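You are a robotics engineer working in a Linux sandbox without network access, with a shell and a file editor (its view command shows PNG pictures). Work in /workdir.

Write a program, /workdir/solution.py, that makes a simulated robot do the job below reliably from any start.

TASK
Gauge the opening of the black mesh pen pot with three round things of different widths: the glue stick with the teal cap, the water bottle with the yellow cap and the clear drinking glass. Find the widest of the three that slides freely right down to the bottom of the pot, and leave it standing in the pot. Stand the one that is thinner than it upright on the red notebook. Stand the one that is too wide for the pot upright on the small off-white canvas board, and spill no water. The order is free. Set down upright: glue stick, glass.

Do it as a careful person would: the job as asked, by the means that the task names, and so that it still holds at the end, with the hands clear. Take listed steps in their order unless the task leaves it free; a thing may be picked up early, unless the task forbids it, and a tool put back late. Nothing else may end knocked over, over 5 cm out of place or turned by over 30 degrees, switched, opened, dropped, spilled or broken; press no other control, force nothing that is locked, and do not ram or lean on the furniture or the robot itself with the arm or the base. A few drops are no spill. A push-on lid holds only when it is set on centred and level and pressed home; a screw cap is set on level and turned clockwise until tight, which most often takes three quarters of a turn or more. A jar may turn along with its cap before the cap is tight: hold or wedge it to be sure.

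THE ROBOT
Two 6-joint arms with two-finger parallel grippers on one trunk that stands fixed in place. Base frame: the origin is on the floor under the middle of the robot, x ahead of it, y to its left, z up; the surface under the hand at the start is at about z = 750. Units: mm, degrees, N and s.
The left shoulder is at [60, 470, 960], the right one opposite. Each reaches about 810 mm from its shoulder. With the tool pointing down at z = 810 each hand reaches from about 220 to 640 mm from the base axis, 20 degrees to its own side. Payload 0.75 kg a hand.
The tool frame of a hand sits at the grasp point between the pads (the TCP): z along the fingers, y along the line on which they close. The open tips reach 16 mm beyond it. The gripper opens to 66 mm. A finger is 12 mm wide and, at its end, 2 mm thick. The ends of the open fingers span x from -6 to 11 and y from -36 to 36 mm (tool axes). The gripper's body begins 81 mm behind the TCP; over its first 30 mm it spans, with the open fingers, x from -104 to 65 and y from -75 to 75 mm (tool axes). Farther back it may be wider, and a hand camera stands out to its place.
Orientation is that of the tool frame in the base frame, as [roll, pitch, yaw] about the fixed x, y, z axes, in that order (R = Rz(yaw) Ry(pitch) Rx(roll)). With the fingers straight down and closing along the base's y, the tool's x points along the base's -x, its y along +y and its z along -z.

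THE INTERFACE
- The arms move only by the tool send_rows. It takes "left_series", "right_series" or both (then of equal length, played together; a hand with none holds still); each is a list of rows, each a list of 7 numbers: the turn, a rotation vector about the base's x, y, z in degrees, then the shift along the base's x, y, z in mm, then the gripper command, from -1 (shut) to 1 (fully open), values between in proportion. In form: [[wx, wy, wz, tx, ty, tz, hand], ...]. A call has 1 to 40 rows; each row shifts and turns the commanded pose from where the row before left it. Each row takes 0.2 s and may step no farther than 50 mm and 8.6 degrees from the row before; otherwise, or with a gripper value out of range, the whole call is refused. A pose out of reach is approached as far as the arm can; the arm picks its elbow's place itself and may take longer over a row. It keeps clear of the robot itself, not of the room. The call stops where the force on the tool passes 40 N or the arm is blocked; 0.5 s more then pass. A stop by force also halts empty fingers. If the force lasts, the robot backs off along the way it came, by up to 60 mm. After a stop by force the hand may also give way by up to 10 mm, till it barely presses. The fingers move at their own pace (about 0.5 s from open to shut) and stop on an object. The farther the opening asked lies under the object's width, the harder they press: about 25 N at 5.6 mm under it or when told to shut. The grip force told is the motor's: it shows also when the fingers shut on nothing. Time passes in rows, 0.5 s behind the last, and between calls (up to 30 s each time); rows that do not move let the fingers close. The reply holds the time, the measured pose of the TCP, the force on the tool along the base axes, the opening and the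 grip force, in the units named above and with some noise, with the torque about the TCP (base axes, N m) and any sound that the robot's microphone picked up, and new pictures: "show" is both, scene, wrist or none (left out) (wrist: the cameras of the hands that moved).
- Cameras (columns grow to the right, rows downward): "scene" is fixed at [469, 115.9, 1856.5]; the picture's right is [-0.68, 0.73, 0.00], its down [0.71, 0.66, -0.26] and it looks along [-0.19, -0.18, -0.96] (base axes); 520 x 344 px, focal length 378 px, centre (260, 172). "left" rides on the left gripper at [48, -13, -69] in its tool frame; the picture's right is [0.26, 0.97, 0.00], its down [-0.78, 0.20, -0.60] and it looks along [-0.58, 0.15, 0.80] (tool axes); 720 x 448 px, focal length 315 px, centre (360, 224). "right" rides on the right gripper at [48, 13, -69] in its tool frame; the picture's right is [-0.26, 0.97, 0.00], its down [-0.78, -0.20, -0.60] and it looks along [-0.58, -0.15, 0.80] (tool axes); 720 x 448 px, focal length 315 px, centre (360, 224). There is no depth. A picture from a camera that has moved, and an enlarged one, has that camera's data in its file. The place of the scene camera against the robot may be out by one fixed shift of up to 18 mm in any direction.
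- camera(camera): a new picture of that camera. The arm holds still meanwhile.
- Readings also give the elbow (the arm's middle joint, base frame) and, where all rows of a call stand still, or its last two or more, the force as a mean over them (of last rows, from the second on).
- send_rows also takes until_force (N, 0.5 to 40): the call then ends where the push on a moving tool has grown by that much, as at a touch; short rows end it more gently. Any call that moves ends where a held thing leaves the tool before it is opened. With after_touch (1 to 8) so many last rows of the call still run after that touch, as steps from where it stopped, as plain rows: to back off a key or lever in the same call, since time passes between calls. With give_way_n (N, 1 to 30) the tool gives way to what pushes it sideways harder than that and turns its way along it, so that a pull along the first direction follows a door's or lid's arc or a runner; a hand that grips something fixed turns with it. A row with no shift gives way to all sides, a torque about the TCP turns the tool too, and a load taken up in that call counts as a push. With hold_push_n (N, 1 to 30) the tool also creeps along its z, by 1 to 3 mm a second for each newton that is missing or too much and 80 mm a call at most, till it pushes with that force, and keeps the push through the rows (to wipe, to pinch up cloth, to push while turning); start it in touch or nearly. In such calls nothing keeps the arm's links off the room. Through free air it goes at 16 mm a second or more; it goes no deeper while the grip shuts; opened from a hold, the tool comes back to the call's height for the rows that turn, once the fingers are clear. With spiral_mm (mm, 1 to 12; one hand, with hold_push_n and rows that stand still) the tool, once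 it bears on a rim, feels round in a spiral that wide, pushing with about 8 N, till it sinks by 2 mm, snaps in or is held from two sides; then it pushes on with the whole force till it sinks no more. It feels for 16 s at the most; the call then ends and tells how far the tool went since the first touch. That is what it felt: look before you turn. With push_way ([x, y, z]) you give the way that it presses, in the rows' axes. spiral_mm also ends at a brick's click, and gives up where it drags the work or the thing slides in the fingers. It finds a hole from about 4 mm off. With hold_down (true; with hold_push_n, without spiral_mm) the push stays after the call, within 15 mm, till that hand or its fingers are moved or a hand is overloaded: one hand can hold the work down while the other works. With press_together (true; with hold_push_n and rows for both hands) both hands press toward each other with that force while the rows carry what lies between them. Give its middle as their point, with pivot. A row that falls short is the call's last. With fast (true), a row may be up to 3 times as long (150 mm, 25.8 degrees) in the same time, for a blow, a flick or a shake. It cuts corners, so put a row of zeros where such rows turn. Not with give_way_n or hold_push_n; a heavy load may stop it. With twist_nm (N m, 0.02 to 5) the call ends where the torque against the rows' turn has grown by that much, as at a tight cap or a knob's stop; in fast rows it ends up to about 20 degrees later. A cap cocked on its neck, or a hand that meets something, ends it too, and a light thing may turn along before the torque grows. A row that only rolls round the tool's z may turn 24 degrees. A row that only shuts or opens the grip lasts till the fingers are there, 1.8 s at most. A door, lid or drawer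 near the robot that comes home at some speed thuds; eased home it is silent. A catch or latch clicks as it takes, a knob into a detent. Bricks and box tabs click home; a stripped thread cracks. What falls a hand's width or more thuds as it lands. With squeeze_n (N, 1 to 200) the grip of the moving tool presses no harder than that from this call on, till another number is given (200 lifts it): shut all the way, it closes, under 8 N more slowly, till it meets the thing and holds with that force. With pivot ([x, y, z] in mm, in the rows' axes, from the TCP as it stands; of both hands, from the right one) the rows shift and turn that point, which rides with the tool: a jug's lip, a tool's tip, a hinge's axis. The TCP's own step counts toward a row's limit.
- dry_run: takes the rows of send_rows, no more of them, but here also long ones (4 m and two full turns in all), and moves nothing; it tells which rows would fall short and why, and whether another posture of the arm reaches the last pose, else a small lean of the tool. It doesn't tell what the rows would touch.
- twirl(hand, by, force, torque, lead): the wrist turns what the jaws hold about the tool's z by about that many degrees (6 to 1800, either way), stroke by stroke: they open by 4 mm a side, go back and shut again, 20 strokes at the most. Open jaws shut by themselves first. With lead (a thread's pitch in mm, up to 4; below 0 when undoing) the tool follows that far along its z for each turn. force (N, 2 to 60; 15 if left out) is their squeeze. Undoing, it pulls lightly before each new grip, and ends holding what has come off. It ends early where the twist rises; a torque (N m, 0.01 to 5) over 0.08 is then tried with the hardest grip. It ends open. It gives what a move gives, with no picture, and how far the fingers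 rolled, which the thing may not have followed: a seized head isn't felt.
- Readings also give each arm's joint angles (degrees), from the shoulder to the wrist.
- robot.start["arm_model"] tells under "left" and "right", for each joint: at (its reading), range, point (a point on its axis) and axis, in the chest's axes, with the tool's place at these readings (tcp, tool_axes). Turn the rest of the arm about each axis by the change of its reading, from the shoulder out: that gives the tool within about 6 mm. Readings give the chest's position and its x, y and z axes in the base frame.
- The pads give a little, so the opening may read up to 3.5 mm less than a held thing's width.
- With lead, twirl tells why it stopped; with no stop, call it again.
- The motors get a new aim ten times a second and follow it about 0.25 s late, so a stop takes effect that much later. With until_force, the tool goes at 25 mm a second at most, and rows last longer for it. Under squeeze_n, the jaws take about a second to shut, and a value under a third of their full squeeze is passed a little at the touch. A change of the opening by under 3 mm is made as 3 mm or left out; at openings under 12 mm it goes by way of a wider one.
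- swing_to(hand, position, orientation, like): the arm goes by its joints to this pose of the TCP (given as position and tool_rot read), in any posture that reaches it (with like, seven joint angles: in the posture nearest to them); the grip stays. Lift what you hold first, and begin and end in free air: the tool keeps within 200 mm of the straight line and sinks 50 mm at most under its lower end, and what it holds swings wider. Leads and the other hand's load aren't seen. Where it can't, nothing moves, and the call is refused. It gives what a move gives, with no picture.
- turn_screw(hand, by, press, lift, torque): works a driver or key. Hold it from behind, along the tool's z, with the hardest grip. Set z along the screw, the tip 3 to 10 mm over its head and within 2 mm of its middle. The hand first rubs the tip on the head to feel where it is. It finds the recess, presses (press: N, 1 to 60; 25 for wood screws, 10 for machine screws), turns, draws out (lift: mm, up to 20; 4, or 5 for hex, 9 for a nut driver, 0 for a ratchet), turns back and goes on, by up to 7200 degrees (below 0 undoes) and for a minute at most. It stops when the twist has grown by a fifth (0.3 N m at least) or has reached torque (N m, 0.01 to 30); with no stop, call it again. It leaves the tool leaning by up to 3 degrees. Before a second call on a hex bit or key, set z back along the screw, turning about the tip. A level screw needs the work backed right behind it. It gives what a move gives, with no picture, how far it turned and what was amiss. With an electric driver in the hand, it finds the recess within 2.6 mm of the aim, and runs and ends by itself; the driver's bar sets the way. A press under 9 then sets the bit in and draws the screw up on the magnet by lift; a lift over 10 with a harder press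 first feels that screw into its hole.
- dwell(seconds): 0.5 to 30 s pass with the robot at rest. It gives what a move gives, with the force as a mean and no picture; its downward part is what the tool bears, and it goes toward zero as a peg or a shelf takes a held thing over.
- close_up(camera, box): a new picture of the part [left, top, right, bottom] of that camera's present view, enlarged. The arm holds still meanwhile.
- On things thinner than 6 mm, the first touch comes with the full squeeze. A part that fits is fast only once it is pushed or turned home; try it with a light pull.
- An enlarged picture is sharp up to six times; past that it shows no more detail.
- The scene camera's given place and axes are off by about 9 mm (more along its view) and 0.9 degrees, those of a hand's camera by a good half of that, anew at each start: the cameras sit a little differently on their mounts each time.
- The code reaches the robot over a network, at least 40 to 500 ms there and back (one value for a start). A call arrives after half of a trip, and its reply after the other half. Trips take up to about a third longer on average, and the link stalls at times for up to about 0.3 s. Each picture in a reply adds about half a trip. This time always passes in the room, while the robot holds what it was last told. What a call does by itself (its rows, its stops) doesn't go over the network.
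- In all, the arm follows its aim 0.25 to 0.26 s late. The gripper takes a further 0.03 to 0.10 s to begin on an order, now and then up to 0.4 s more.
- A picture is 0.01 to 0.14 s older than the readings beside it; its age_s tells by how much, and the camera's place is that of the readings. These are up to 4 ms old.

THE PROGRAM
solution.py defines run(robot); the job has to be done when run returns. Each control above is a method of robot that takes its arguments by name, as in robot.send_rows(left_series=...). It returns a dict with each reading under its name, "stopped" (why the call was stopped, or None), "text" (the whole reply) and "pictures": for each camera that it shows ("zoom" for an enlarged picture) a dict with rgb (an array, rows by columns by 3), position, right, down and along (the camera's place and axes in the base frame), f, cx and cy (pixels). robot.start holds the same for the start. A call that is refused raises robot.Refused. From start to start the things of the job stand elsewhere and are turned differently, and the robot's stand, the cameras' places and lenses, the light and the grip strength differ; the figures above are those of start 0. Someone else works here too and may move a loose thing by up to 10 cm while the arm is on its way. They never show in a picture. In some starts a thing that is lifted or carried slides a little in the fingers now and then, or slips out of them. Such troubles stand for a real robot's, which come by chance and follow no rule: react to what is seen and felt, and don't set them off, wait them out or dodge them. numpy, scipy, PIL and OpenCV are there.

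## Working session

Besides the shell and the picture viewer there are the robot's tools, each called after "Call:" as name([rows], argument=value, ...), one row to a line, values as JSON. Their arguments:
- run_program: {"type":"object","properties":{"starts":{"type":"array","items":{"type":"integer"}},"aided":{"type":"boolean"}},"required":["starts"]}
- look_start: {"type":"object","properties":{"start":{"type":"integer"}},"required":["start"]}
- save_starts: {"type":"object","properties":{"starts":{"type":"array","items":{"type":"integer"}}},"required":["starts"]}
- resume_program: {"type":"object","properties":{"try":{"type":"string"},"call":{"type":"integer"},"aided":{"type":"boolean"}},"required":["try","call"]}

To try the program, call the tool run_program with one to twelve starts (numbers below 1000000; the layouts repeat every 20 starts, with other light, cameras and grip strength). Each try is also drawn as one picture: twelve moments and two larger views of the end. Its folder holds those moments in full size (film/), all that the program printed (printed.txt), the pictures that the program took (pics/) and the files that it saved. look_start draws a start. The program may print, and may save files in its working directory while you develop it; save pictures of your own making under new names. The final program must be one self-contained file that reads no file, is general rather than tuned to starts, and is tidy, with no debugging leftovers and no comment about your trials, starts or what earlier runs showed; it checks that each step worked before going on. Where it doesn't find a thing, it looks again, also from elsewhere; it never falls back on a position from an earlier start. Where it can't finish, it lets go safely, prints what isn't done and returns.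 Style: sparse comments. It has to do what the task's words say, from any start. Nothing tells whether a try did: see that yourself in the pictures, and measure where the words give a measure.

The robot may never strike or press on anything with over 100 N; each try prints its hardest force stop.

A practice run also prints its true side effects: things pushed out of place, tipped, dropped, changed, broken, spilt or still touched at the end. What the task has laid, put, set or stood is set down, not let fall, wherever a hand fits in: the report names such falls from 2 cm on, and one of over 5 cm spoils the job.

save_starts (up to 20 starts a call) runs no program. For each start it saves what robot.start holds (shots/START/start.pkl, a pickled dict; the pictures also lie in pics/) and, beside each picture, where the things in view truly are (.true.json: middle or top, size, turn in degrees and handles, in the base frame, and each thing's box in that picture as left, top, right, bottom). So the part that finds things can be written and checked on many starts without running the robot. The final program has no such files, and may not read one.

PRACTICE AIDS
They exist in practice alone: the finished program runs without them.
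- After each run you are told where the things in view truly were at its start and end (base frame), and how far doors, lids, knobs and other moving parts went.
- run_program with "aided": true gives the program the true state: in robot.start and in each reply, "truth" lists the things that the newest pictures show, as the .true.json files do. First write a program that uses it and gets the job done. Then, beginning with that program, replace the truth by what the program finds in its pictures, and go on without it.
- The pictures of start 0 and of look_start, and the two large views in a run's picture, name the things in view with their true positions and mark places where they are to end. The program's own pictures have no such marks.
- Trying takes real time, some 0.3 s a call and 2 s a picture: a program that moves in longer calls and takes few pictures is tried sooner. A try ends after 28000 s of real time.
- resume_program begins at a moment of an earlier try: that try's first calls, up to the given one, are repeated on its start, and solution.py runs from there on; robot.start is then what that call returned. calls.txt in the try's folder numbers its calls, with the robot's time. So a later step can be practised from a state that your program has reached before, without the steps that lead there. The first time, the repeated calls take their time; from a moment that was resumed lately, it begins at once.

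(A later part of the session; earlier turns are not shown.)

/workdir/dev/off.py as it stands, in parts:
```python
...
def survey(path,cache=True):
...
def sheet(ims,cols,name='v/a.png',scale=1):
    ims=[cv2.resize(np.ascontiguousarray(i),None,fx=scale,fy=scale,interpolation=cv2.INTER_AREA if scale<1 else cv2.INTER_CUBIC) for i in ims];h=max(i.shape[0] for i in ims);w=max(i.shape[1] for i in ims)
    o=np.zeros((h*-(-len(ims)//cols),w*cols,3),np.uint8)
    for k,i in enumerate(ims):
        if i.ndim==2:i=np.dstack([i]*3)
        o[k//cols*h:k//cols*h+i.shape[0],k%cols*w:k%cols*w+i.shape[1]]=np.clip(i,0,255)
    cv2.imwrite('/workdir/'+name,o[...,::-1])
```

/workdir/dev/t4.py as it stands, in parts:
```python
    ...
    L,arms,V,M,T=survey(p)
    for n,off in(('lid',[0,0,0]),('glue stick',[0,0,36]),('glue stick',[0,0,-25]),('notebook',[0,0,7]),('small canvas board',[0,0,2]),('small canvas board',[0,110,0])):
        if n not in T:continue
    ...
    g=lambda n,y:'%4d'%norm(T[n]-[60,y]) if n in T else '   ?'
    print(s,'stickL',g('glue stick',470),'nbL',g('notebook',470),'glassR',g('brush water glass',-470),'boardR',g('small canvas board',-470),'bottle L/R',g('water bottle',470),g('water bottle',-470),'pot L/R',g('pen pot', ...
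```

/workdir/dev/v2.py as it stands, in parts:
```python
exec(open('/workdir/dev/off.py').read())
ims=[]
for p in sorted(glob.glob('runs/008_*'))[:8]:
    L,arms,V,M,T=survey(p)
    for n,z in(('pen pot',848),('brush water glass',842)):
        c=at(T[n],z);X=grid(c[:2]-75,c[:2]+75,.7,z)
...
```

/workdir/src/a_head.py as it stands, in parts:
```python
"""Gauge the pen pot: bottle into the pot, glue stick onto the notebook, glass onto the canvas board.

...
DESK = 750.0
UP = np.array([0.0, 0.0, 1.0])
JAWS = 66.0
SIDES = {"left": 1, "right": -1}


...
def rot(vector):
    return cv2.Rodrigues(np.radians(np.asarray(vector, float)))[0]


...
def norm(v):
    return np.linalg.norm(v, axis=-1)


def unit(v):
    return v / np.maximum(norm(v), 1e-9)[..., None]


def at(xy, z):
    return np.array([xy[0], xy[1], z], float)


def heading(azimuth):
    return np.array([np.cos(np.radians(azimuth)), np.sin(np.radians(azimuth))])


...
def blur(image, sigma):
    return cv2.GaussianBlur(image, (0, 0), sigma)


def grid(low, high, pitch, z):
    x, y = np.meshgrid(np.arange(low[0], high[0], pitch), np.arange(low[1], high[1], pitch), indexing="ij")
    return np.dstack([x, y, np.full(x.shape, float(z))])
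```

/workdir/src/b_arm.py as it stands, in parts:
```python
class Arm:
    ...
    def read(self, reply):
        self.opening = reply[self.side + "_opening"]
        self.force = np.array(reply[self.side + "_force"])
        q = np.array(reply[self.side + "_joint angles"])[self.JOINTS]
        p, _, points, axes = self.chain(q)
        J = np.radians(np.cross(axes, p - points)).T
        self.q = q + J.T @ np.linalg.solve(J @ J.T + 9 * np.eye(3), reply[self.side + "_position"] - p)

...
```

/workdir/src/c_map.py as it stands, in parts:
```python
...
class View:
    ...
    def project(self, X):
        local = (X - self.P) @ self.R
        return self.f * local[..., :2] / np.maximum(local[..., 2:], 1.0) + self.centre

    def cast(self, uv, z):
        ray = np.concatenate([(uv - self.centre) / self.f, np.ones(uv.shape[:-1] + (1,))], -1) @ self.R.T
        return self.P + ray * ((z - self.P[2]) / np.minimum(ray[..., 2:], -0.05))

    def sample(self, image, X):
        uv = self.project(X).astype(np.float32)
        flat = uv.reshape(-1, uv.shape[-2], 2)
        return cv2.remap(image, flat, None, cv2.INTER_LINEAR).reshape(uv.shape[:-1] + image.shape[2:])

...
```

View /workdir/v/a.png

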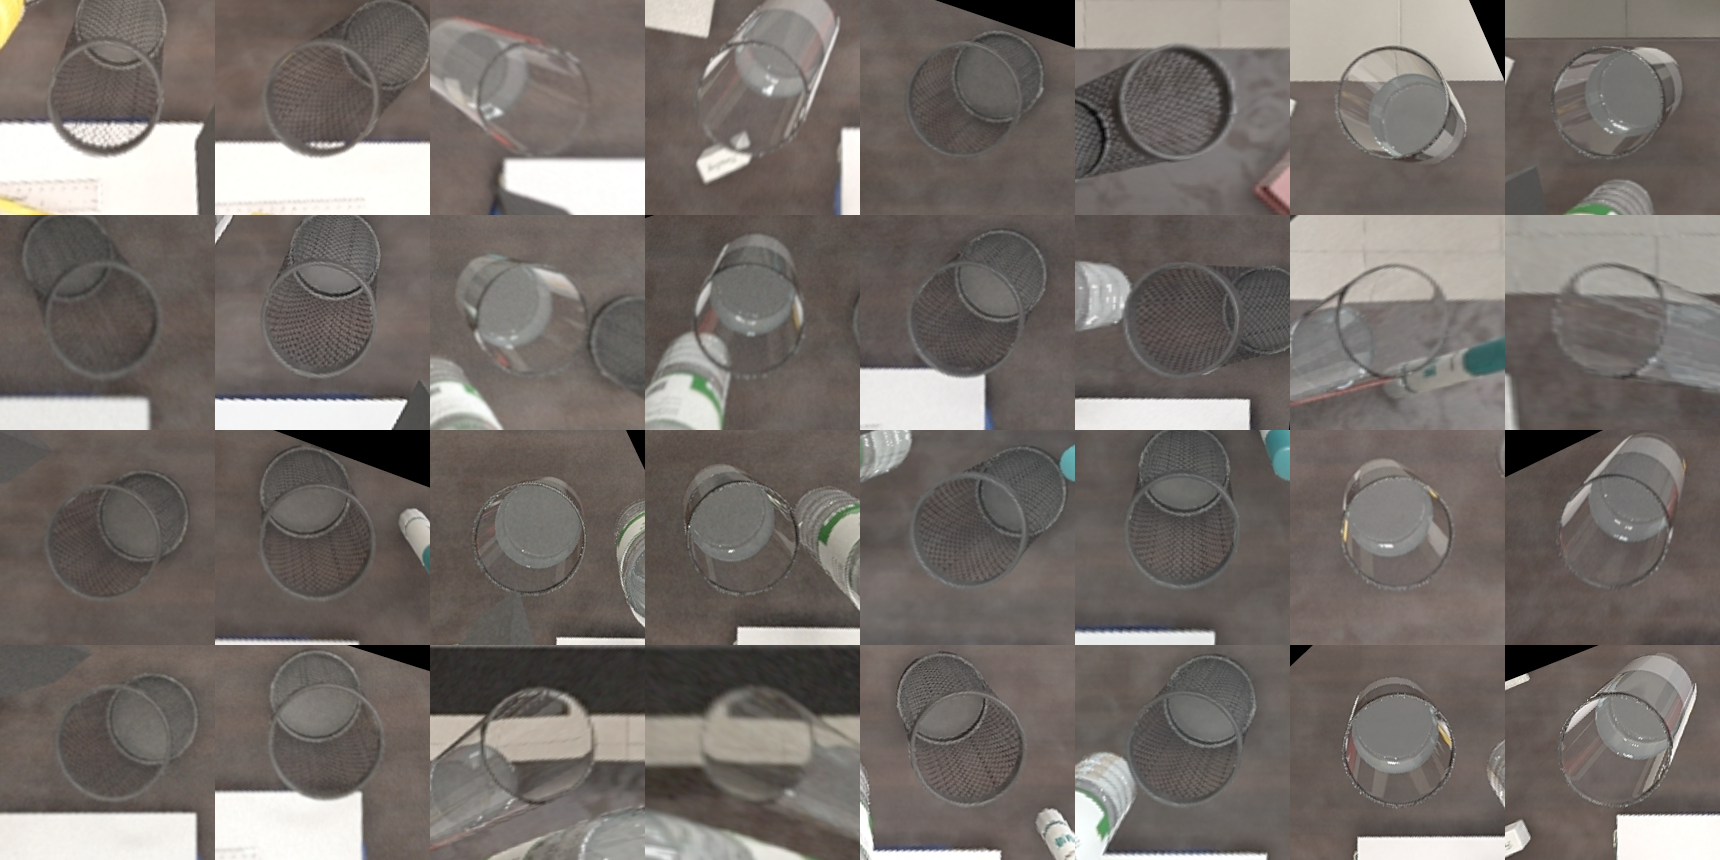

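```bash
cd /workdir && cat > src/d_find.py <<'E'
COLOURS = {  # hue and its tolerance, least saturation, least value
    "yellow": (24, 7, 110, 80), "teal": (89, 11, 70, 40), "red": (1, 8, 100, 80),
    "green": (60, 18, 80, 40), "white": (0, 90, 0, 140)}
COMPASS = heading(np.arange(0, 360, 10)).T


def colour_mask(view, colour):
    hue, tolerance, saturation, value = COLOURS[colour]
    h, s, v = cv2.split(cv2.cvtColor(blur(view.rgb, 0.7), cv2.COLOR_RGB2HSV).astype(np.float32))
    vivid = s < 60 if colour == "white" else s > saturation
    return ((abs((h - hue + 90) % 180 - 90) <= tolerance) & vivid & (v > value)) * view.clear


def outlines(view, colour):
    """For each patch of a colour, how far it extends in each direction; NaN where it is cut off."""
    count, labels, stats, _ = cv2.connectedComponentsWithStats(colour_mask(view, colour).astype(np.uint8))
    inside = cv2.erode(view.clear, np.ones((5, 5)), borderValue=0)
    found = []
    for label in 1 + np.flatnonzero(stats[1:, 4] > 40):
        pixels = cv2.convexHull(np.argwhere(labels == label)[:, ::-1].astype(np.int32))[:, 0]
        extent = pixels @ COMPASS.T
        u, v = pixels[extent.argmax(0)].T
        found.append(np.where(inside[v, u] > 0, extent.max(0) + 0.3, np.nan))
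    return [outline for outline in found if np.isfinite(outline).sum() > 14]


def circle(middle, radius, axis=UP):
    across = unit(np.cross(axis, np.eye(3)[abs(axis).argmin()]))
    return middle + radius * COMPASS @ [across, np.cross(axis, across)]


def outline_gap(view, outline, points):
    """How far, in mm, the outline of some points lies from one that was seen."""
    depth = max((points.mean(0) - view.P) @ view.R[:, 2], 1.0)
    gap = (view.project(points) @ COMPASS.T).max(0) - outline
    return gap[np.isfinite(outline)] * max(depth, 30) / view.f


class Thing:
    """Something on the desk; its foot is the middle of its underside."""

    def __init__(self, name, radius, height):
        self.name, self.radius, self.height = name, radius, height
        self.foot, self.axis = None, UP

    @property
    def top(self):
        return self.foot + self.height * self.axis


class Capped(Thing):
    """Found by its coloured cap."""

    def __init__(self, name, radius, height, colour, cap_radius, cap_height):
        super().__init__(name, radius, height)
        self.colour, self.cap_radius, self.cap_height = colour, cap_radius, cap_height

    def cap(self, foot, axis=UP):
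        return np.vstack([circle(foot + axis * (self.height - drop), self.cap_radius, axis)
                          for drop in (0, self.cap_height)])

    def find(self, views, level=DESK):
        seen = [(view, outline) for view in views for outline in outlines(view, self.colour)]
        best = []
        for view, outline in seen:
            known = np.isfinite(outline)
            middle = np.linalg.lstsq(np.c_[COMPASS, np.ones(len(COMPASS))][known], outline[known])[0][:2]
            foot = at(view.cast(middle, level + self.height - self.cap_height / 2), level)
            if within(foot):
                fits = [(v, o) for v, o in seen if np.mean(abs(outline_gap(v, o, self.cap(foot)))) < 4]
                if len(fits) > len(best):
                    best, guess = fits, foot
        if not best:
            return None

        def misses(foot):
            return np.concatenate([outline_gap(*pair, self.cap(foot)) for pair in best] + [foot[2:] - level])

        fit = optimize.least_squares(misses, guess, loss="cauchy", f_scale=1.0)
        self.debug = best, np.mean(abs(fit.fun))
        return fit.x if np.median(abs(fit.fun)) < 1.5 else None


class Vessel(Thing):
    """Found by its rim; the glass looks paler than the desk and the pot does not."""

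    def __init__(self, name, radius, height, pale):
        super().__init__(name, radius, height)
        self.pale = pale

    def ridges(self, view, X, radius):
        """Evidence for a circular line round each point of a grid, and how much of it is in view."""
        plan = blur(view.sample(view.shade, X), 1.3)
        shown = view.sample(view.clear, X) * (norm(X - view.P) < 2.2 * (view.P[2] - X[0, 0, 2]))
        xx, yy, xy = (cv2.Sobel(plan, cv2.CV_32F, *order) / 4 for order in ((0, 2), (2, 0), (1, 1)))
        gain = shown * np.tanh((xx + yy) / 0.005) / (np.hypot(xx - yy, 2 * xy) + 0.015)
        spots = grid((-45, -45), (46, 46), 1, 0)
        ring, angle = np.exp(-(norm(spots) - radius) ** 2 / 1.3), 2 * np.arctan2(spots[..., 1], spots[..., 0])

        def around(image, weight):
            return cv2.filter2D(image.astype(np.float32), -1, weight * ring / ring.sum(), borderType=0)

        return around((xx - yy) * gain, np.cos(angle)) + around(2 * xy * gain, np.sin(angle)), around(shown, 1)

    def paleness(self, views, foot):
        body = np.vstack([circle(foot + 35 * UP, r) for r in (8, 16, 24)])
        desk = np.vstack([circle(foot, r) for r in (50, 70, 90)])
        steps = [np.median(view.sample(view.shade, body)) - np.percentile(
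            view.sample(view.shade, desk)[view.sample(view.clear, desk) > 0.5], 35)
            for view in views if view.sample(view.clear, body).min() > 0.5 and view.sample(view.clear, desk).mean() > 0.3]
        return np.median(steps) if steps else np.nan

    def find(self, views, level=DESK):
        X = grid(*AREA, 1, level + self.height - 1)
        evidence, cover = np.sum([self.ridges(view, X, self.radius - 1.5) for view in views], 0)
        score = evidence / (cover + 0.5)
        peaks = np.argwhere((score == ndimage.maximum_filter(score, 61)) & (score > 0.1))
        self.debug = []
        for i, j in sorted(peaks, key=lambda peak: -score[tuple(peak)])[:4]:
            near = np.s_[max(i - 2, 0):i + 3, max(j - 2, 0):j + 3]
            weight = np.maximum(score[near] - 0.7 * score[i, j], 0)
            foot = at(np.tensordot(weight, X[near], 2) / weight.sum(), level)
            self.debug.append((foot, score[i, j], self.paleness(views, foot)))


class Flat(Thing):
    """A rectangle of one colour that lies on the desk."""

    def __init__(self, name, size, height, colour):
        super().__init__(name, min(size) / 2, height)
        self.size, self.colour = np.array(size), colour

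    def find(self, views, level=DESK):
        X = grid(*AREA, 4, level + self.height)
        votes = cover = 0
        for view in views:
            shown = view.sample(view.clear, X) * (norm(X - view.P) < 2.5 * (view.P[2] - level))
            votes, cover = votes + shown * (2 * view.sample(colour_mask(view, self.colour), X) - 1), cover + shown
        votes, spots, best = (votes / np.maximum(cover, 1)).astype(np.float32), grid((-160,) * 2, (161,) * 2, 4, 0), 0
        for turn in range(0, 180, 5):
            beyond = (abs(spots @ rot([0, 0, turn]))[..., :2] - self.size / 2).max(-1)
            face, margin = beyond < 0, (beyond > 0) & (beyond < 16)
            score = cv2.filter2D(votes, -1, (face / face.sum() - margin / margin.sum()) / 2, borderType=0)
            if score.max() > best:
                best, foot = score.max(), at(X[np.unravel_index(score.argmax(), score.shape)], level)
        self.debug = best
        return foot if best > 0.6 else None
E
python3 - <<'E'
import re
p='/workdir/src/a_head.py';s=open(p).read()
s=s.replace('JAWS = 66.0\n','JAWS = 66.0\nAREA = np.array([[150, -620], [700, 620]])\n')
s=s.replace('def at(xy, z):','def within(point):\n    return np.all((point[:2] > AREA[0]) & (point[:2] < AREA[1]))\n\n\ndef at(xy, z):')
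open(p,'w').write(s)
E
cat > dev/t5.py <<'E'
exec(open('/workdir/dev/off.py').read())
for p in sorted(glob.glob('runs/008_*')):
    L,arms,V,M,T=survey(p);o=p[9:]
    for n,t in(('glue stick',Capped('s',12.5,97,'teal',12.5,35)),('water bottle',Capped('b',32,216,'yellow',16,18))):
        t0=time.time();f=t.find(V);b,e=t.debug
        def m(x):
            t.height,t.cap_radius,t.cap_height=x[2:];return np.concatenate([outline_gap(*q,t.cap(at(x,750))) for q in b])
        r=optimize.least_squares(m,[*f[:2],t.height,t.cap_radius,t.cap_height],loss='cauchy')
        o+=' | %s n%d e%.2f dims%s'%(f-at(T[n],750),len(b),e,r.x[2:])
    for n,t in(('notebook',Flat('n',(155,210),13,'red')),('small canvas board',Flat('n',(150,100),3,'white'))):
        f=t.find(V);o+=' | %s %.2f'%(f[:2]-T[n][:2] if n in T and f is not None else f,t.debug)
    print(o)
E
python3 dev/t5.py
```

```text
start1 | [-4.5 -2.5 -1.9] n7 e0.68 dims[94.9 12.1 33.5] | [-4.7 -1.4 -0.5] n7 e1.36 dims[216.3  16.3  19.3] | [-4. -6.] 0.79 | [-5.  1.] 0.88
start10 | [-5.2 -3.3 -1. ] n9 e0.83 dims[95.3 12.3 33.7] | [-3.7 -3.5 -0.4] n7 e0.75 dims[215.2  15.9  17.2] | [-6. -6.] 0.64 | [-3. -6.] 0.81
start14 | [-1.1 -2.2 -1.7] n10 e1.15 dims[94.6 12.3 32.9] | [-2.  -2.7 -0.1] n7 e0.90 dims[216.3  15.8  19. ] | [-2. -7.] 0.81 | [-5. -1.] 0.92
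start17 | [-1.8 -1.6 -1.2] n4 e1.13 dims[95.  12.1 33.9] | [-2.2 -2.1 -0.4] n6 e0.84 dims[216.9  15.2  20.5] | [ 2. -1.] 0.65 | [-4. -3.] 0.84
start2 | [ 5.2 -4.1 -1. ] n5 e0.60 dims[95.4 12.2 33.6] | [ 1.7 -5.  -0.4] n8 e0.81 dims[216.5  15.5  19.8] | [ 5. -4.] 0.61 | [-1. -7.] 0.90
start3 | [-3.8 -0.8 -0.9] n7 e0.44 dims[95.8 12.6 34.4] | [-3.4 -0.2 -1.3] n8 e0.91 dims[214.5  16.1  17.7] | [-2. -6.] 0.73 | [-4. -1.] 0.79
start6 | [-7.2  3.  -2. ] n6 e0.81 dims[94.9 12.1 34. ] | [-5.8  2.4 -1.3] n5 e0.94 dims[215.2  16.1  18.7] | [-4. -2.] 0.66 | [-5.  3.] 0.85
start7 | [-2.4  1.  -1.6] n8 e0.65 dims[94.5 12.4 33.4] | [-2.   0.9 -0.7] n8 e0.69 dims[215.6  15.6  18.7] | [-5.  1.] 0.68 | [0. 0.] 0.88
start8 | [ 1.3 -3.9 -1.5] n9 e1.10 dims[95.  12.1 34.1] | [ 0.8 -3.  -0.7] n4 e0.75 dims[215.6  15.9  18.5] | [ 6. -8.] 0.64 | [-3. -2.] 0.92
start9 | [-2.3 -2.6 -1. ] n9 e0.61 dims[95.6 12.2 34.1] | [-2.1 -2.8 -0.6] n7 e1.30 dims[216.1  16.   19. ] | [-4. -5.] 0.60 | [-4. -3.] 0.86
```

```bash
cd /workdir && cat > dev/t6.py <<'E'
exec(open('/workdir/dev/off.py').read())
ims=[]
for p in sorted(glob.glob('runs/008_*')):
    L,arms,V,M,T=survey(p);o=p[9:]
    t=Flat('n',(155,210),13,'red');f=t.find(V);X=grid(f[:2]-160,f[:2]+160,2,763)
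    c=sum(v.sample(v.clear,X) for v in V);ims.append(255*sum(v.sample(colour_mask(v,'red'),X) for v in V)/np.maximum(c,1))
    if p[-1] not in '1269':continue
    for n,t in(('pen pot',Vessel('p',40,98,False)),('brush water glass',Vessel('g',40,92,True))):
        t0=time.time();t.find(V)
        who=lambda f:([k[:3] for k in T if norm(T[k][:2]-f[:2])<15 and k!='lid']+['?'])[0]
        print(o,n[:3],'%.1fs'%(time.time()-t0),*['%s:%.2f/%.2f'%(who(f),s,q) for f,s,q in t.debug])
        o2='     single:'
        for v in V:
            c=at(T[n],750+t.height)
            if v.sample(v.clear,circle(c,40)).mean()>.9 and norm(v.P-c)<1.8*(v.P[2]-c[2]):
                t.find([v]);o2+=' | '+' '.join('%s:%.2f/%.2f'%(who(f),s,q) for f,s,q in t.debug[:3])
        print(o2)
sheet(ims,10)
E
python3 dev/t6.py
```

```text
start1 pen 2.1s pen:0.50/-0.04 bru:0.27/0.43 ?:0.22/0.02 ?:0.21/-0.14
     single: | pen:0.30/0.08 wat:0.29/0.49 ?:0.28/0.01 | pen:0.37/-0.16 ?:0.21/0.01 ?:0.20/0.93 | pen:0.40/0.04 ?:0.29/-0.03 ?:0.24/nan | pen:0.43/0.16 wat:0.33/0.67 ?:0.25/-0.05 | pen:0.40/-0.15 ?:0.22/0.11 ?:0.21/nan | pen:0.37/-0.04 bru:0.30/0.37 ?:0.27/0.03
start1 bru 2.0s pen:0.40/-0.01 bru:0.35/0.41 ?:0.21/-0.02 wat:0.21/0.56
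     single: | pen:0.32/0.03 wat:0.29/0.48 bru:0.27/0.41 | pen:0.33/nan bru:0.24/0.42 ?:0.22/0.55 | ?:0.27/nan ?:0.25/-0.07 bru:0.25/0.32
start2 pen 2.1s pen:0.47/-0.05 bru:0.30/0.33 ?:0.23/0.51 ?:0.23/0.88
     single: | ?:0.36/-0.01 ?:0.36/-0.02 pen:0.32/-0.22 | pen:0.35/-0.09 ?:0.20/0.09 ?:0.19/0.72 | ?:0.35/-0.04 ?:0.33/-0.05 pen:0.28/0.08 | pen:0.39/0.26 ?:0.33/0.05 ?:0.26/0.90 | pen:0.35/0.17 ?:0.32/0.03 ?:0.22/nan
start2 bru 2.0s bru:0.39/0.34 pen:0.36/-0.07 ?:0.23/0.42 ?:0.23/1.05
     single: | bru:0.37/0.31 pen:0.34/-0.13 ?:0.33/0.50 | ?:0.36/0.60 bru:0.30/0.36 ?:0.27/0.07 | bru:0.30/0.28 ?:0.27/-0.02 sma:0.25/nan | bru:0.40/nan pen:0.36/-0.37 ?:0.24/0.48 | ?:0.30/0.46 bru:0.28/0.33 ?:0.28/-0.05 | bru:0.30/0.31 wat:0.26/nan ?:0.22/nan
start6 pen 2.1s pen:0.45/-0.03 bru:0.34/0.32 ?:0.21/0.01 ?:0.21/-0.15
     single: | ?:0.35/0.03 ?:0.35/0.03 pen:0.27/-0.21 | pen:0.34/-0.06 bru:0.28/0.37 ?:0.18/nan | ?:0.35/-0.00 ?:0.34/-0.04 pen:0.30/0.15 | pen:0.38/0.27 wat:0.34/0.57 ?:0.33/-0.06 | pen:0.38/0.27 ?:0.32/-0.01 bru:0.27/0.32
start6 bru 2.1s bru:0.48/0.31 pen:0.38/0.05 ?:0.21/0.01 wat:0.21/0.63
     single: | bru:0.42/0.42 whi:0.25/0.01 ?:0.24/nan | pen:0.44/-0.17 bru:0.39/0.25 ?:0.25/0.07
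start9 pen 2.1s pen:0.47/0.08 bru:0.33/0.29 ?:0.22/0.40 ?:0.22/-0.16
     single: | ?:0.37/-0.01 pen:0.36/-0.15 ?:0.36/-0.03 | pen:0.40/0.00 ?:0.23/0.97 ?:0.20/nan | ?:0.35/-0.11 ?:0.35/-0.06 pen:0.32/0.10 | pen:0.37/0.14 ?:0.33/-0.04 ?:0.33/0.01 | pen:0.36/0.10 ?:0.35/-0.00 ?:0.27/nan | pen:0.37/0.05 ?:0.33/-0.09 ?:0.24/nan
start9 bru 2.1s bru:0.43/0.29 pen:0.37/0.09 ?:0.23/0.06 ?:0.22/-0.13
     single: | bru:0.27/0.29 whi:0.25/0.03 ?:0.23/nan | bru:0.34/0.32 whi:0.26/0.02 ?:0.20/1.15
```

View /workdir/v/a.png

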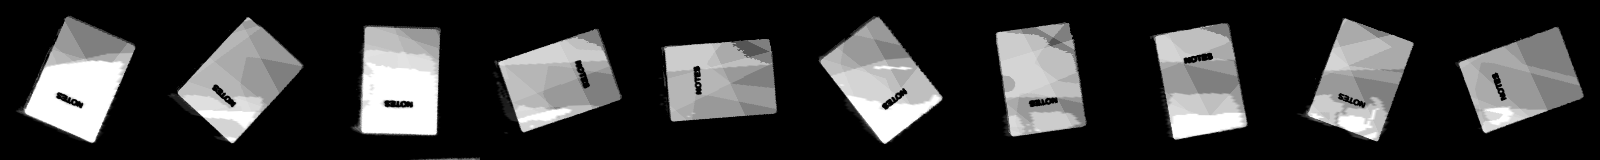

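```bash
cd /workdir && cat > dev/t7.py <<'E'
exec(open('/workdir/dev/off.py').read())
ims=[]
for p in ['runs/008_start2','runs/008_start9']:
    L,arms,V,M,T=survey(p)
    for n,t in(('pen pot',Vessel('p',40,98,False)),('brush water glass',Vessel('g',40,92,True))):
        who=lambda f:([k[:3] for k in T if norm(T[k][:2]-f[:2])<15 and k!='lid']+['?'])[0]
        for v in V:
            c=at(T[n],750+t.height)
            if v.sample(v.clear,circle(c,40)).mean()>.9 and norm(v.P-c)<1.8*(v.P[2]-c[2]):
                t.find([v])
                for f,s,q in t.debug:
                    if who(f)=='?' and s>.29:
                        im=255*(v.sample(v.rgb,grid(f[:2]-70,f[:2]+70,.8,c[2]))/255)**.6;cv2.circle(im,(87,87),53,(255,0,0));ims.append(im)
sheet(ims[:16],8)
E
python3 dev/t7.py
```

```text
(no output)
```

View /workdir/v/a.png

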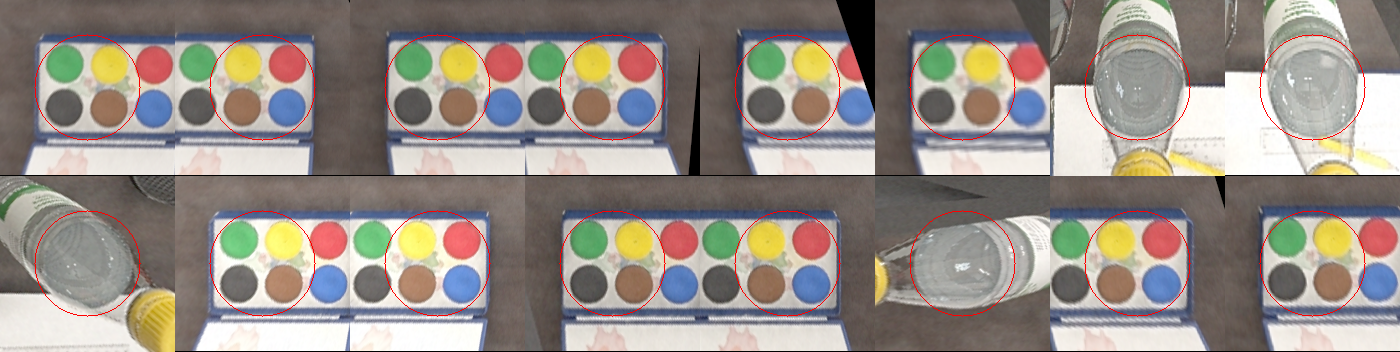

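```bash
cd /workdir && python3 - <<'E'
p='/workdir/src/d_find.py';s=open(p).read()
a=s.index('    def find(self, views, level=DESK):\n        X = grid(*AREA, 1,');b=s.index('class Flat')
s=s[:a]+'''    def rim(self, views, middle):
        """Fit the rim to the strongest line in each sector; gives its middle, radius and share of support."""
        radius = self.radius - 1.5
        radii, spokes = radius + np.arange(-9, 9.1, 0.25), np.c_[heading(np.arange(-4.5, 355)).T, np.zeros(360)]
        for _ in range(2):
            X, points = middle + radii[:, None, None] * spokes, []
            for view in views:
                if norm(middle - view.P) < 2.2 * (view.P[2] - middle[2]):
                    profile, shown = (view.sample(x, X).reshape(-1, 36, 10).mean(2) for x in (view.shade, view.clear))
                    line = abs(ndimage.gaussian_filter1d(profile, 5, axis=0, order=2))[10:-10].argmax(0) + 10
                    points += list((middle[:2] + radii[line, None] * COMPASS)[shown.min(0) > 0.9])
            if len(points) < 18:
                return middle, radius, 0
            fit = optimize.least_squares(lambda x: np.r_[norm(points - x[:2]) - x[2], x[2] - self.radius + 1.5],
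                                         [*middle[:2], radius], loss="cauchy", f_scale=0.7)
            middle, radius = at(fit.x, middle[2]), fit.x[2]
        return middle, radius, np.sum(abs(fit.fun) < 1.3) / (len(points) + 6)

    def find(self, views, level=DESK):
        X = grid(*AREA, 1, level + self.height - 1.5)
        evidence, cover = np.sum([self.ridges(view, X, self.radius - 1.5) for view in views], 0)
        score = evidence / (cover + 0.5)
        peaks = np.argwhere((score == ndimage.maximum_filter(score, 61)) & (score > 0.1))
        self.debug = []
        for i, j in sorted(peaks, key=lambda peak: -score[tuple(peak)])[:6]:
            middle, radius, support = self.rim(views, X[i, j])
            foot = at(middle, level)
            self.debug.append((foot, support, self.paleness(views, foot), radius))
        self.debug.sort(key=lambda d: -d[1])


'''+s[b:]
s=s.replace('"red": (1, 8, 100, 80)','"red": (1, 8, 85, 90)')
open(p,'w').write(s)
E
cat > dev/t6.py <<'E'
exec(open('/workdir/dev/off.py').read())
R={}
for p in sorted(glob.glob('runs/008_*')):
    L,arms,V,M,T=survey(p);o=p[9:]
    for n,t in(('pen pot',Vessel('p',40,98,False)),('brush water glass',Vessel('g',40,92,True))):
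        t0=time.time();t.find(V)
        who=lambda f:([k[:3] for k in T if norm(T[k][:2]-f[:2])<15 and k!='lid']+['?'])[0]
        o+=' | '+' '.join('%s:%.2f/%.2f'%(who(f),s,q) for f,s,q,r in t.debug[:3])
        f0,r0=[(f,r) for f,s,q,r in t.debug if who(f)==n[:3]][0];o+=' %s r%.1f'%(f0[:2]-T[n][:2],r0)
        for v in V:
            c=at(T[n],750+t.height)
            if v.sample(v.clear,circle(c,40)).mean()>.9 and norm(v.P-c)<1.6*(v.P[2]-c[2]):
                t.find([v])
                for f,s,q,r in t.debug:R.setdefault((n[:3],who(f) if who(f) in('pen','bru','wat') else '?'),[]).append((s,q,r,norm(f-f0)))
    print(o)
np.set_printoptions(precision=2)
for k,v in sorted(R.items()):print(k,len(v),*np.nanpercentile(v,[0,10,50,90,100],axis=0).T[:4 if k[0]==k[1] else 2])
E
python3 dev/t6.py
```

```text
start1 | pen:0.46/-0.04 bru:0.37/0.44 wat:0.25/0.54 [-6.  -2.3] r38.6 | bru:0.51/0.41 pen:0.34/-0.00 wat:0.23/0.55 [-5.3 -1.2] r39.2
start10 | pen:0.51/-0.09 bru:0.45/0.27 wat:0.29/0.64 [-3.6 -4.3] r37.9 | bru:0.57/0.28 pen:0.33/-0.15 wat:0.24/0.67 [-4.3 -3. ] r38.7
start14 | pen:0.61/-0.15 bru:0.30/0.34 ?:0.26/-0.05 [-1.1 -2.3] r39.4 | bru:0.56/0.34 wat:0.28/0.69 pen:0.28/-0.16 [-2.  -2.6] r39.0
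start17 | pen:0.64/0.07 ?:0.38/-0.04 bru:0.38/0.32 [-1.6 -1.9] r39.5 | bru:0.64/0.32 pen:0.39/0.08 ?:0.23/-0.03 [-2.1 -2.6] r38.8
start2 | pen:0.58/-0.08 ?:0.36/-0.05 bru:0.34/0.34 [ 3.9 -3.9] r39.7 | bru:0.51/0.34 pen:0.36/-0.07 ?:0.26/-0.02 [ 0.1 -5.8] r38.8
start3 | pen:0.69/0.05 bru:0.38/0.33 ?:0.27/0.03 [-3.9 -0.5] r39.3 | bru:0.58/0.35 ?:0.33/0.03 pen:0.32/0.05 [-3.5 -0.1] r39.0
start6 | pen:0.60/0.05 bru:0.32/0.32 wat:0.25/0.66 [-6.6  3.2] r39.7 | bru:0.60/0.32 pen:0.41/0.05 wat:0.29/0.69 [-5.6  2. ] r39.3
start7 | pen:0.49/-0.21 bru:0.42/0.32 ?:0.24/-0.03 [-2.1  1. ] r39.3 | bru:0.60/0.32 pen:0.29/-0.22 ?:0.23/-0.06 [-2.   1.5] r38.8
start8 | pen:0.76/-0.05 ?:0.41/-0.07 bru:0.31/0.34 [ 2.5 -4.4] r39.5 | bru:0.54/0.34 pen:0.44/-0.05 ?:0.37/0.67 [-0.  -3.3] r38.9
start9 | pen:0.66/0.08 bru:0.36/0.29 ?:0.34/-0.03 [-2.5 -2.1] r39.5 | bru:0.60/0.29 ?:0.46/0.04 pen:0.39/0.08 [-3.3 -3.1] r38.6
('bru', '?') 127 [0.   0.   0.38 0.55 0.71] [-0.15 -0.04  0.09  1.04  1.21]
('bru', 'bru') 31 [0.43 0.52 0.57 0.64 0.76] [0.17 0.25 0.32 0.39 0.43] [37.28 38.43 38.79 39.14 39.35] [0.12 0.41 0.95 2.17 2.78]
('bru', 'pen') 19 [0.   0.   0.52 0.62 0.74] [-0.42 -0.37 -0.1   0.39  0.78]
('bru', 'wat') 9 [0.   0.   0.   0.55 0.58] [0.43 0.44 0.45 0.47 0.48]
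('pen', '?') 166 [0.   0.   0.36 0.46 0.6 ] [-0.66 -0.06  0.01  1.    1.29]
('pen', 'bru') 21 [0.   0.   0.47 0.69 0.74] [0.3  0.31 0.34 0.46 0.51]
('pen', 'pen') 39 [0.42 0.5  0.62 0.72 0.83] [-0.19 -0.09  0.07  0.26  0.65] [37.5  38.39 39.48 39.75 39.95] [0.02 0.11 0.63 2.46 3.82]
('pen', 'wat') 8 [0.   0.   0.43 0.52 0.55] [0.49 0.49 0.52 0.84 1.02]
```

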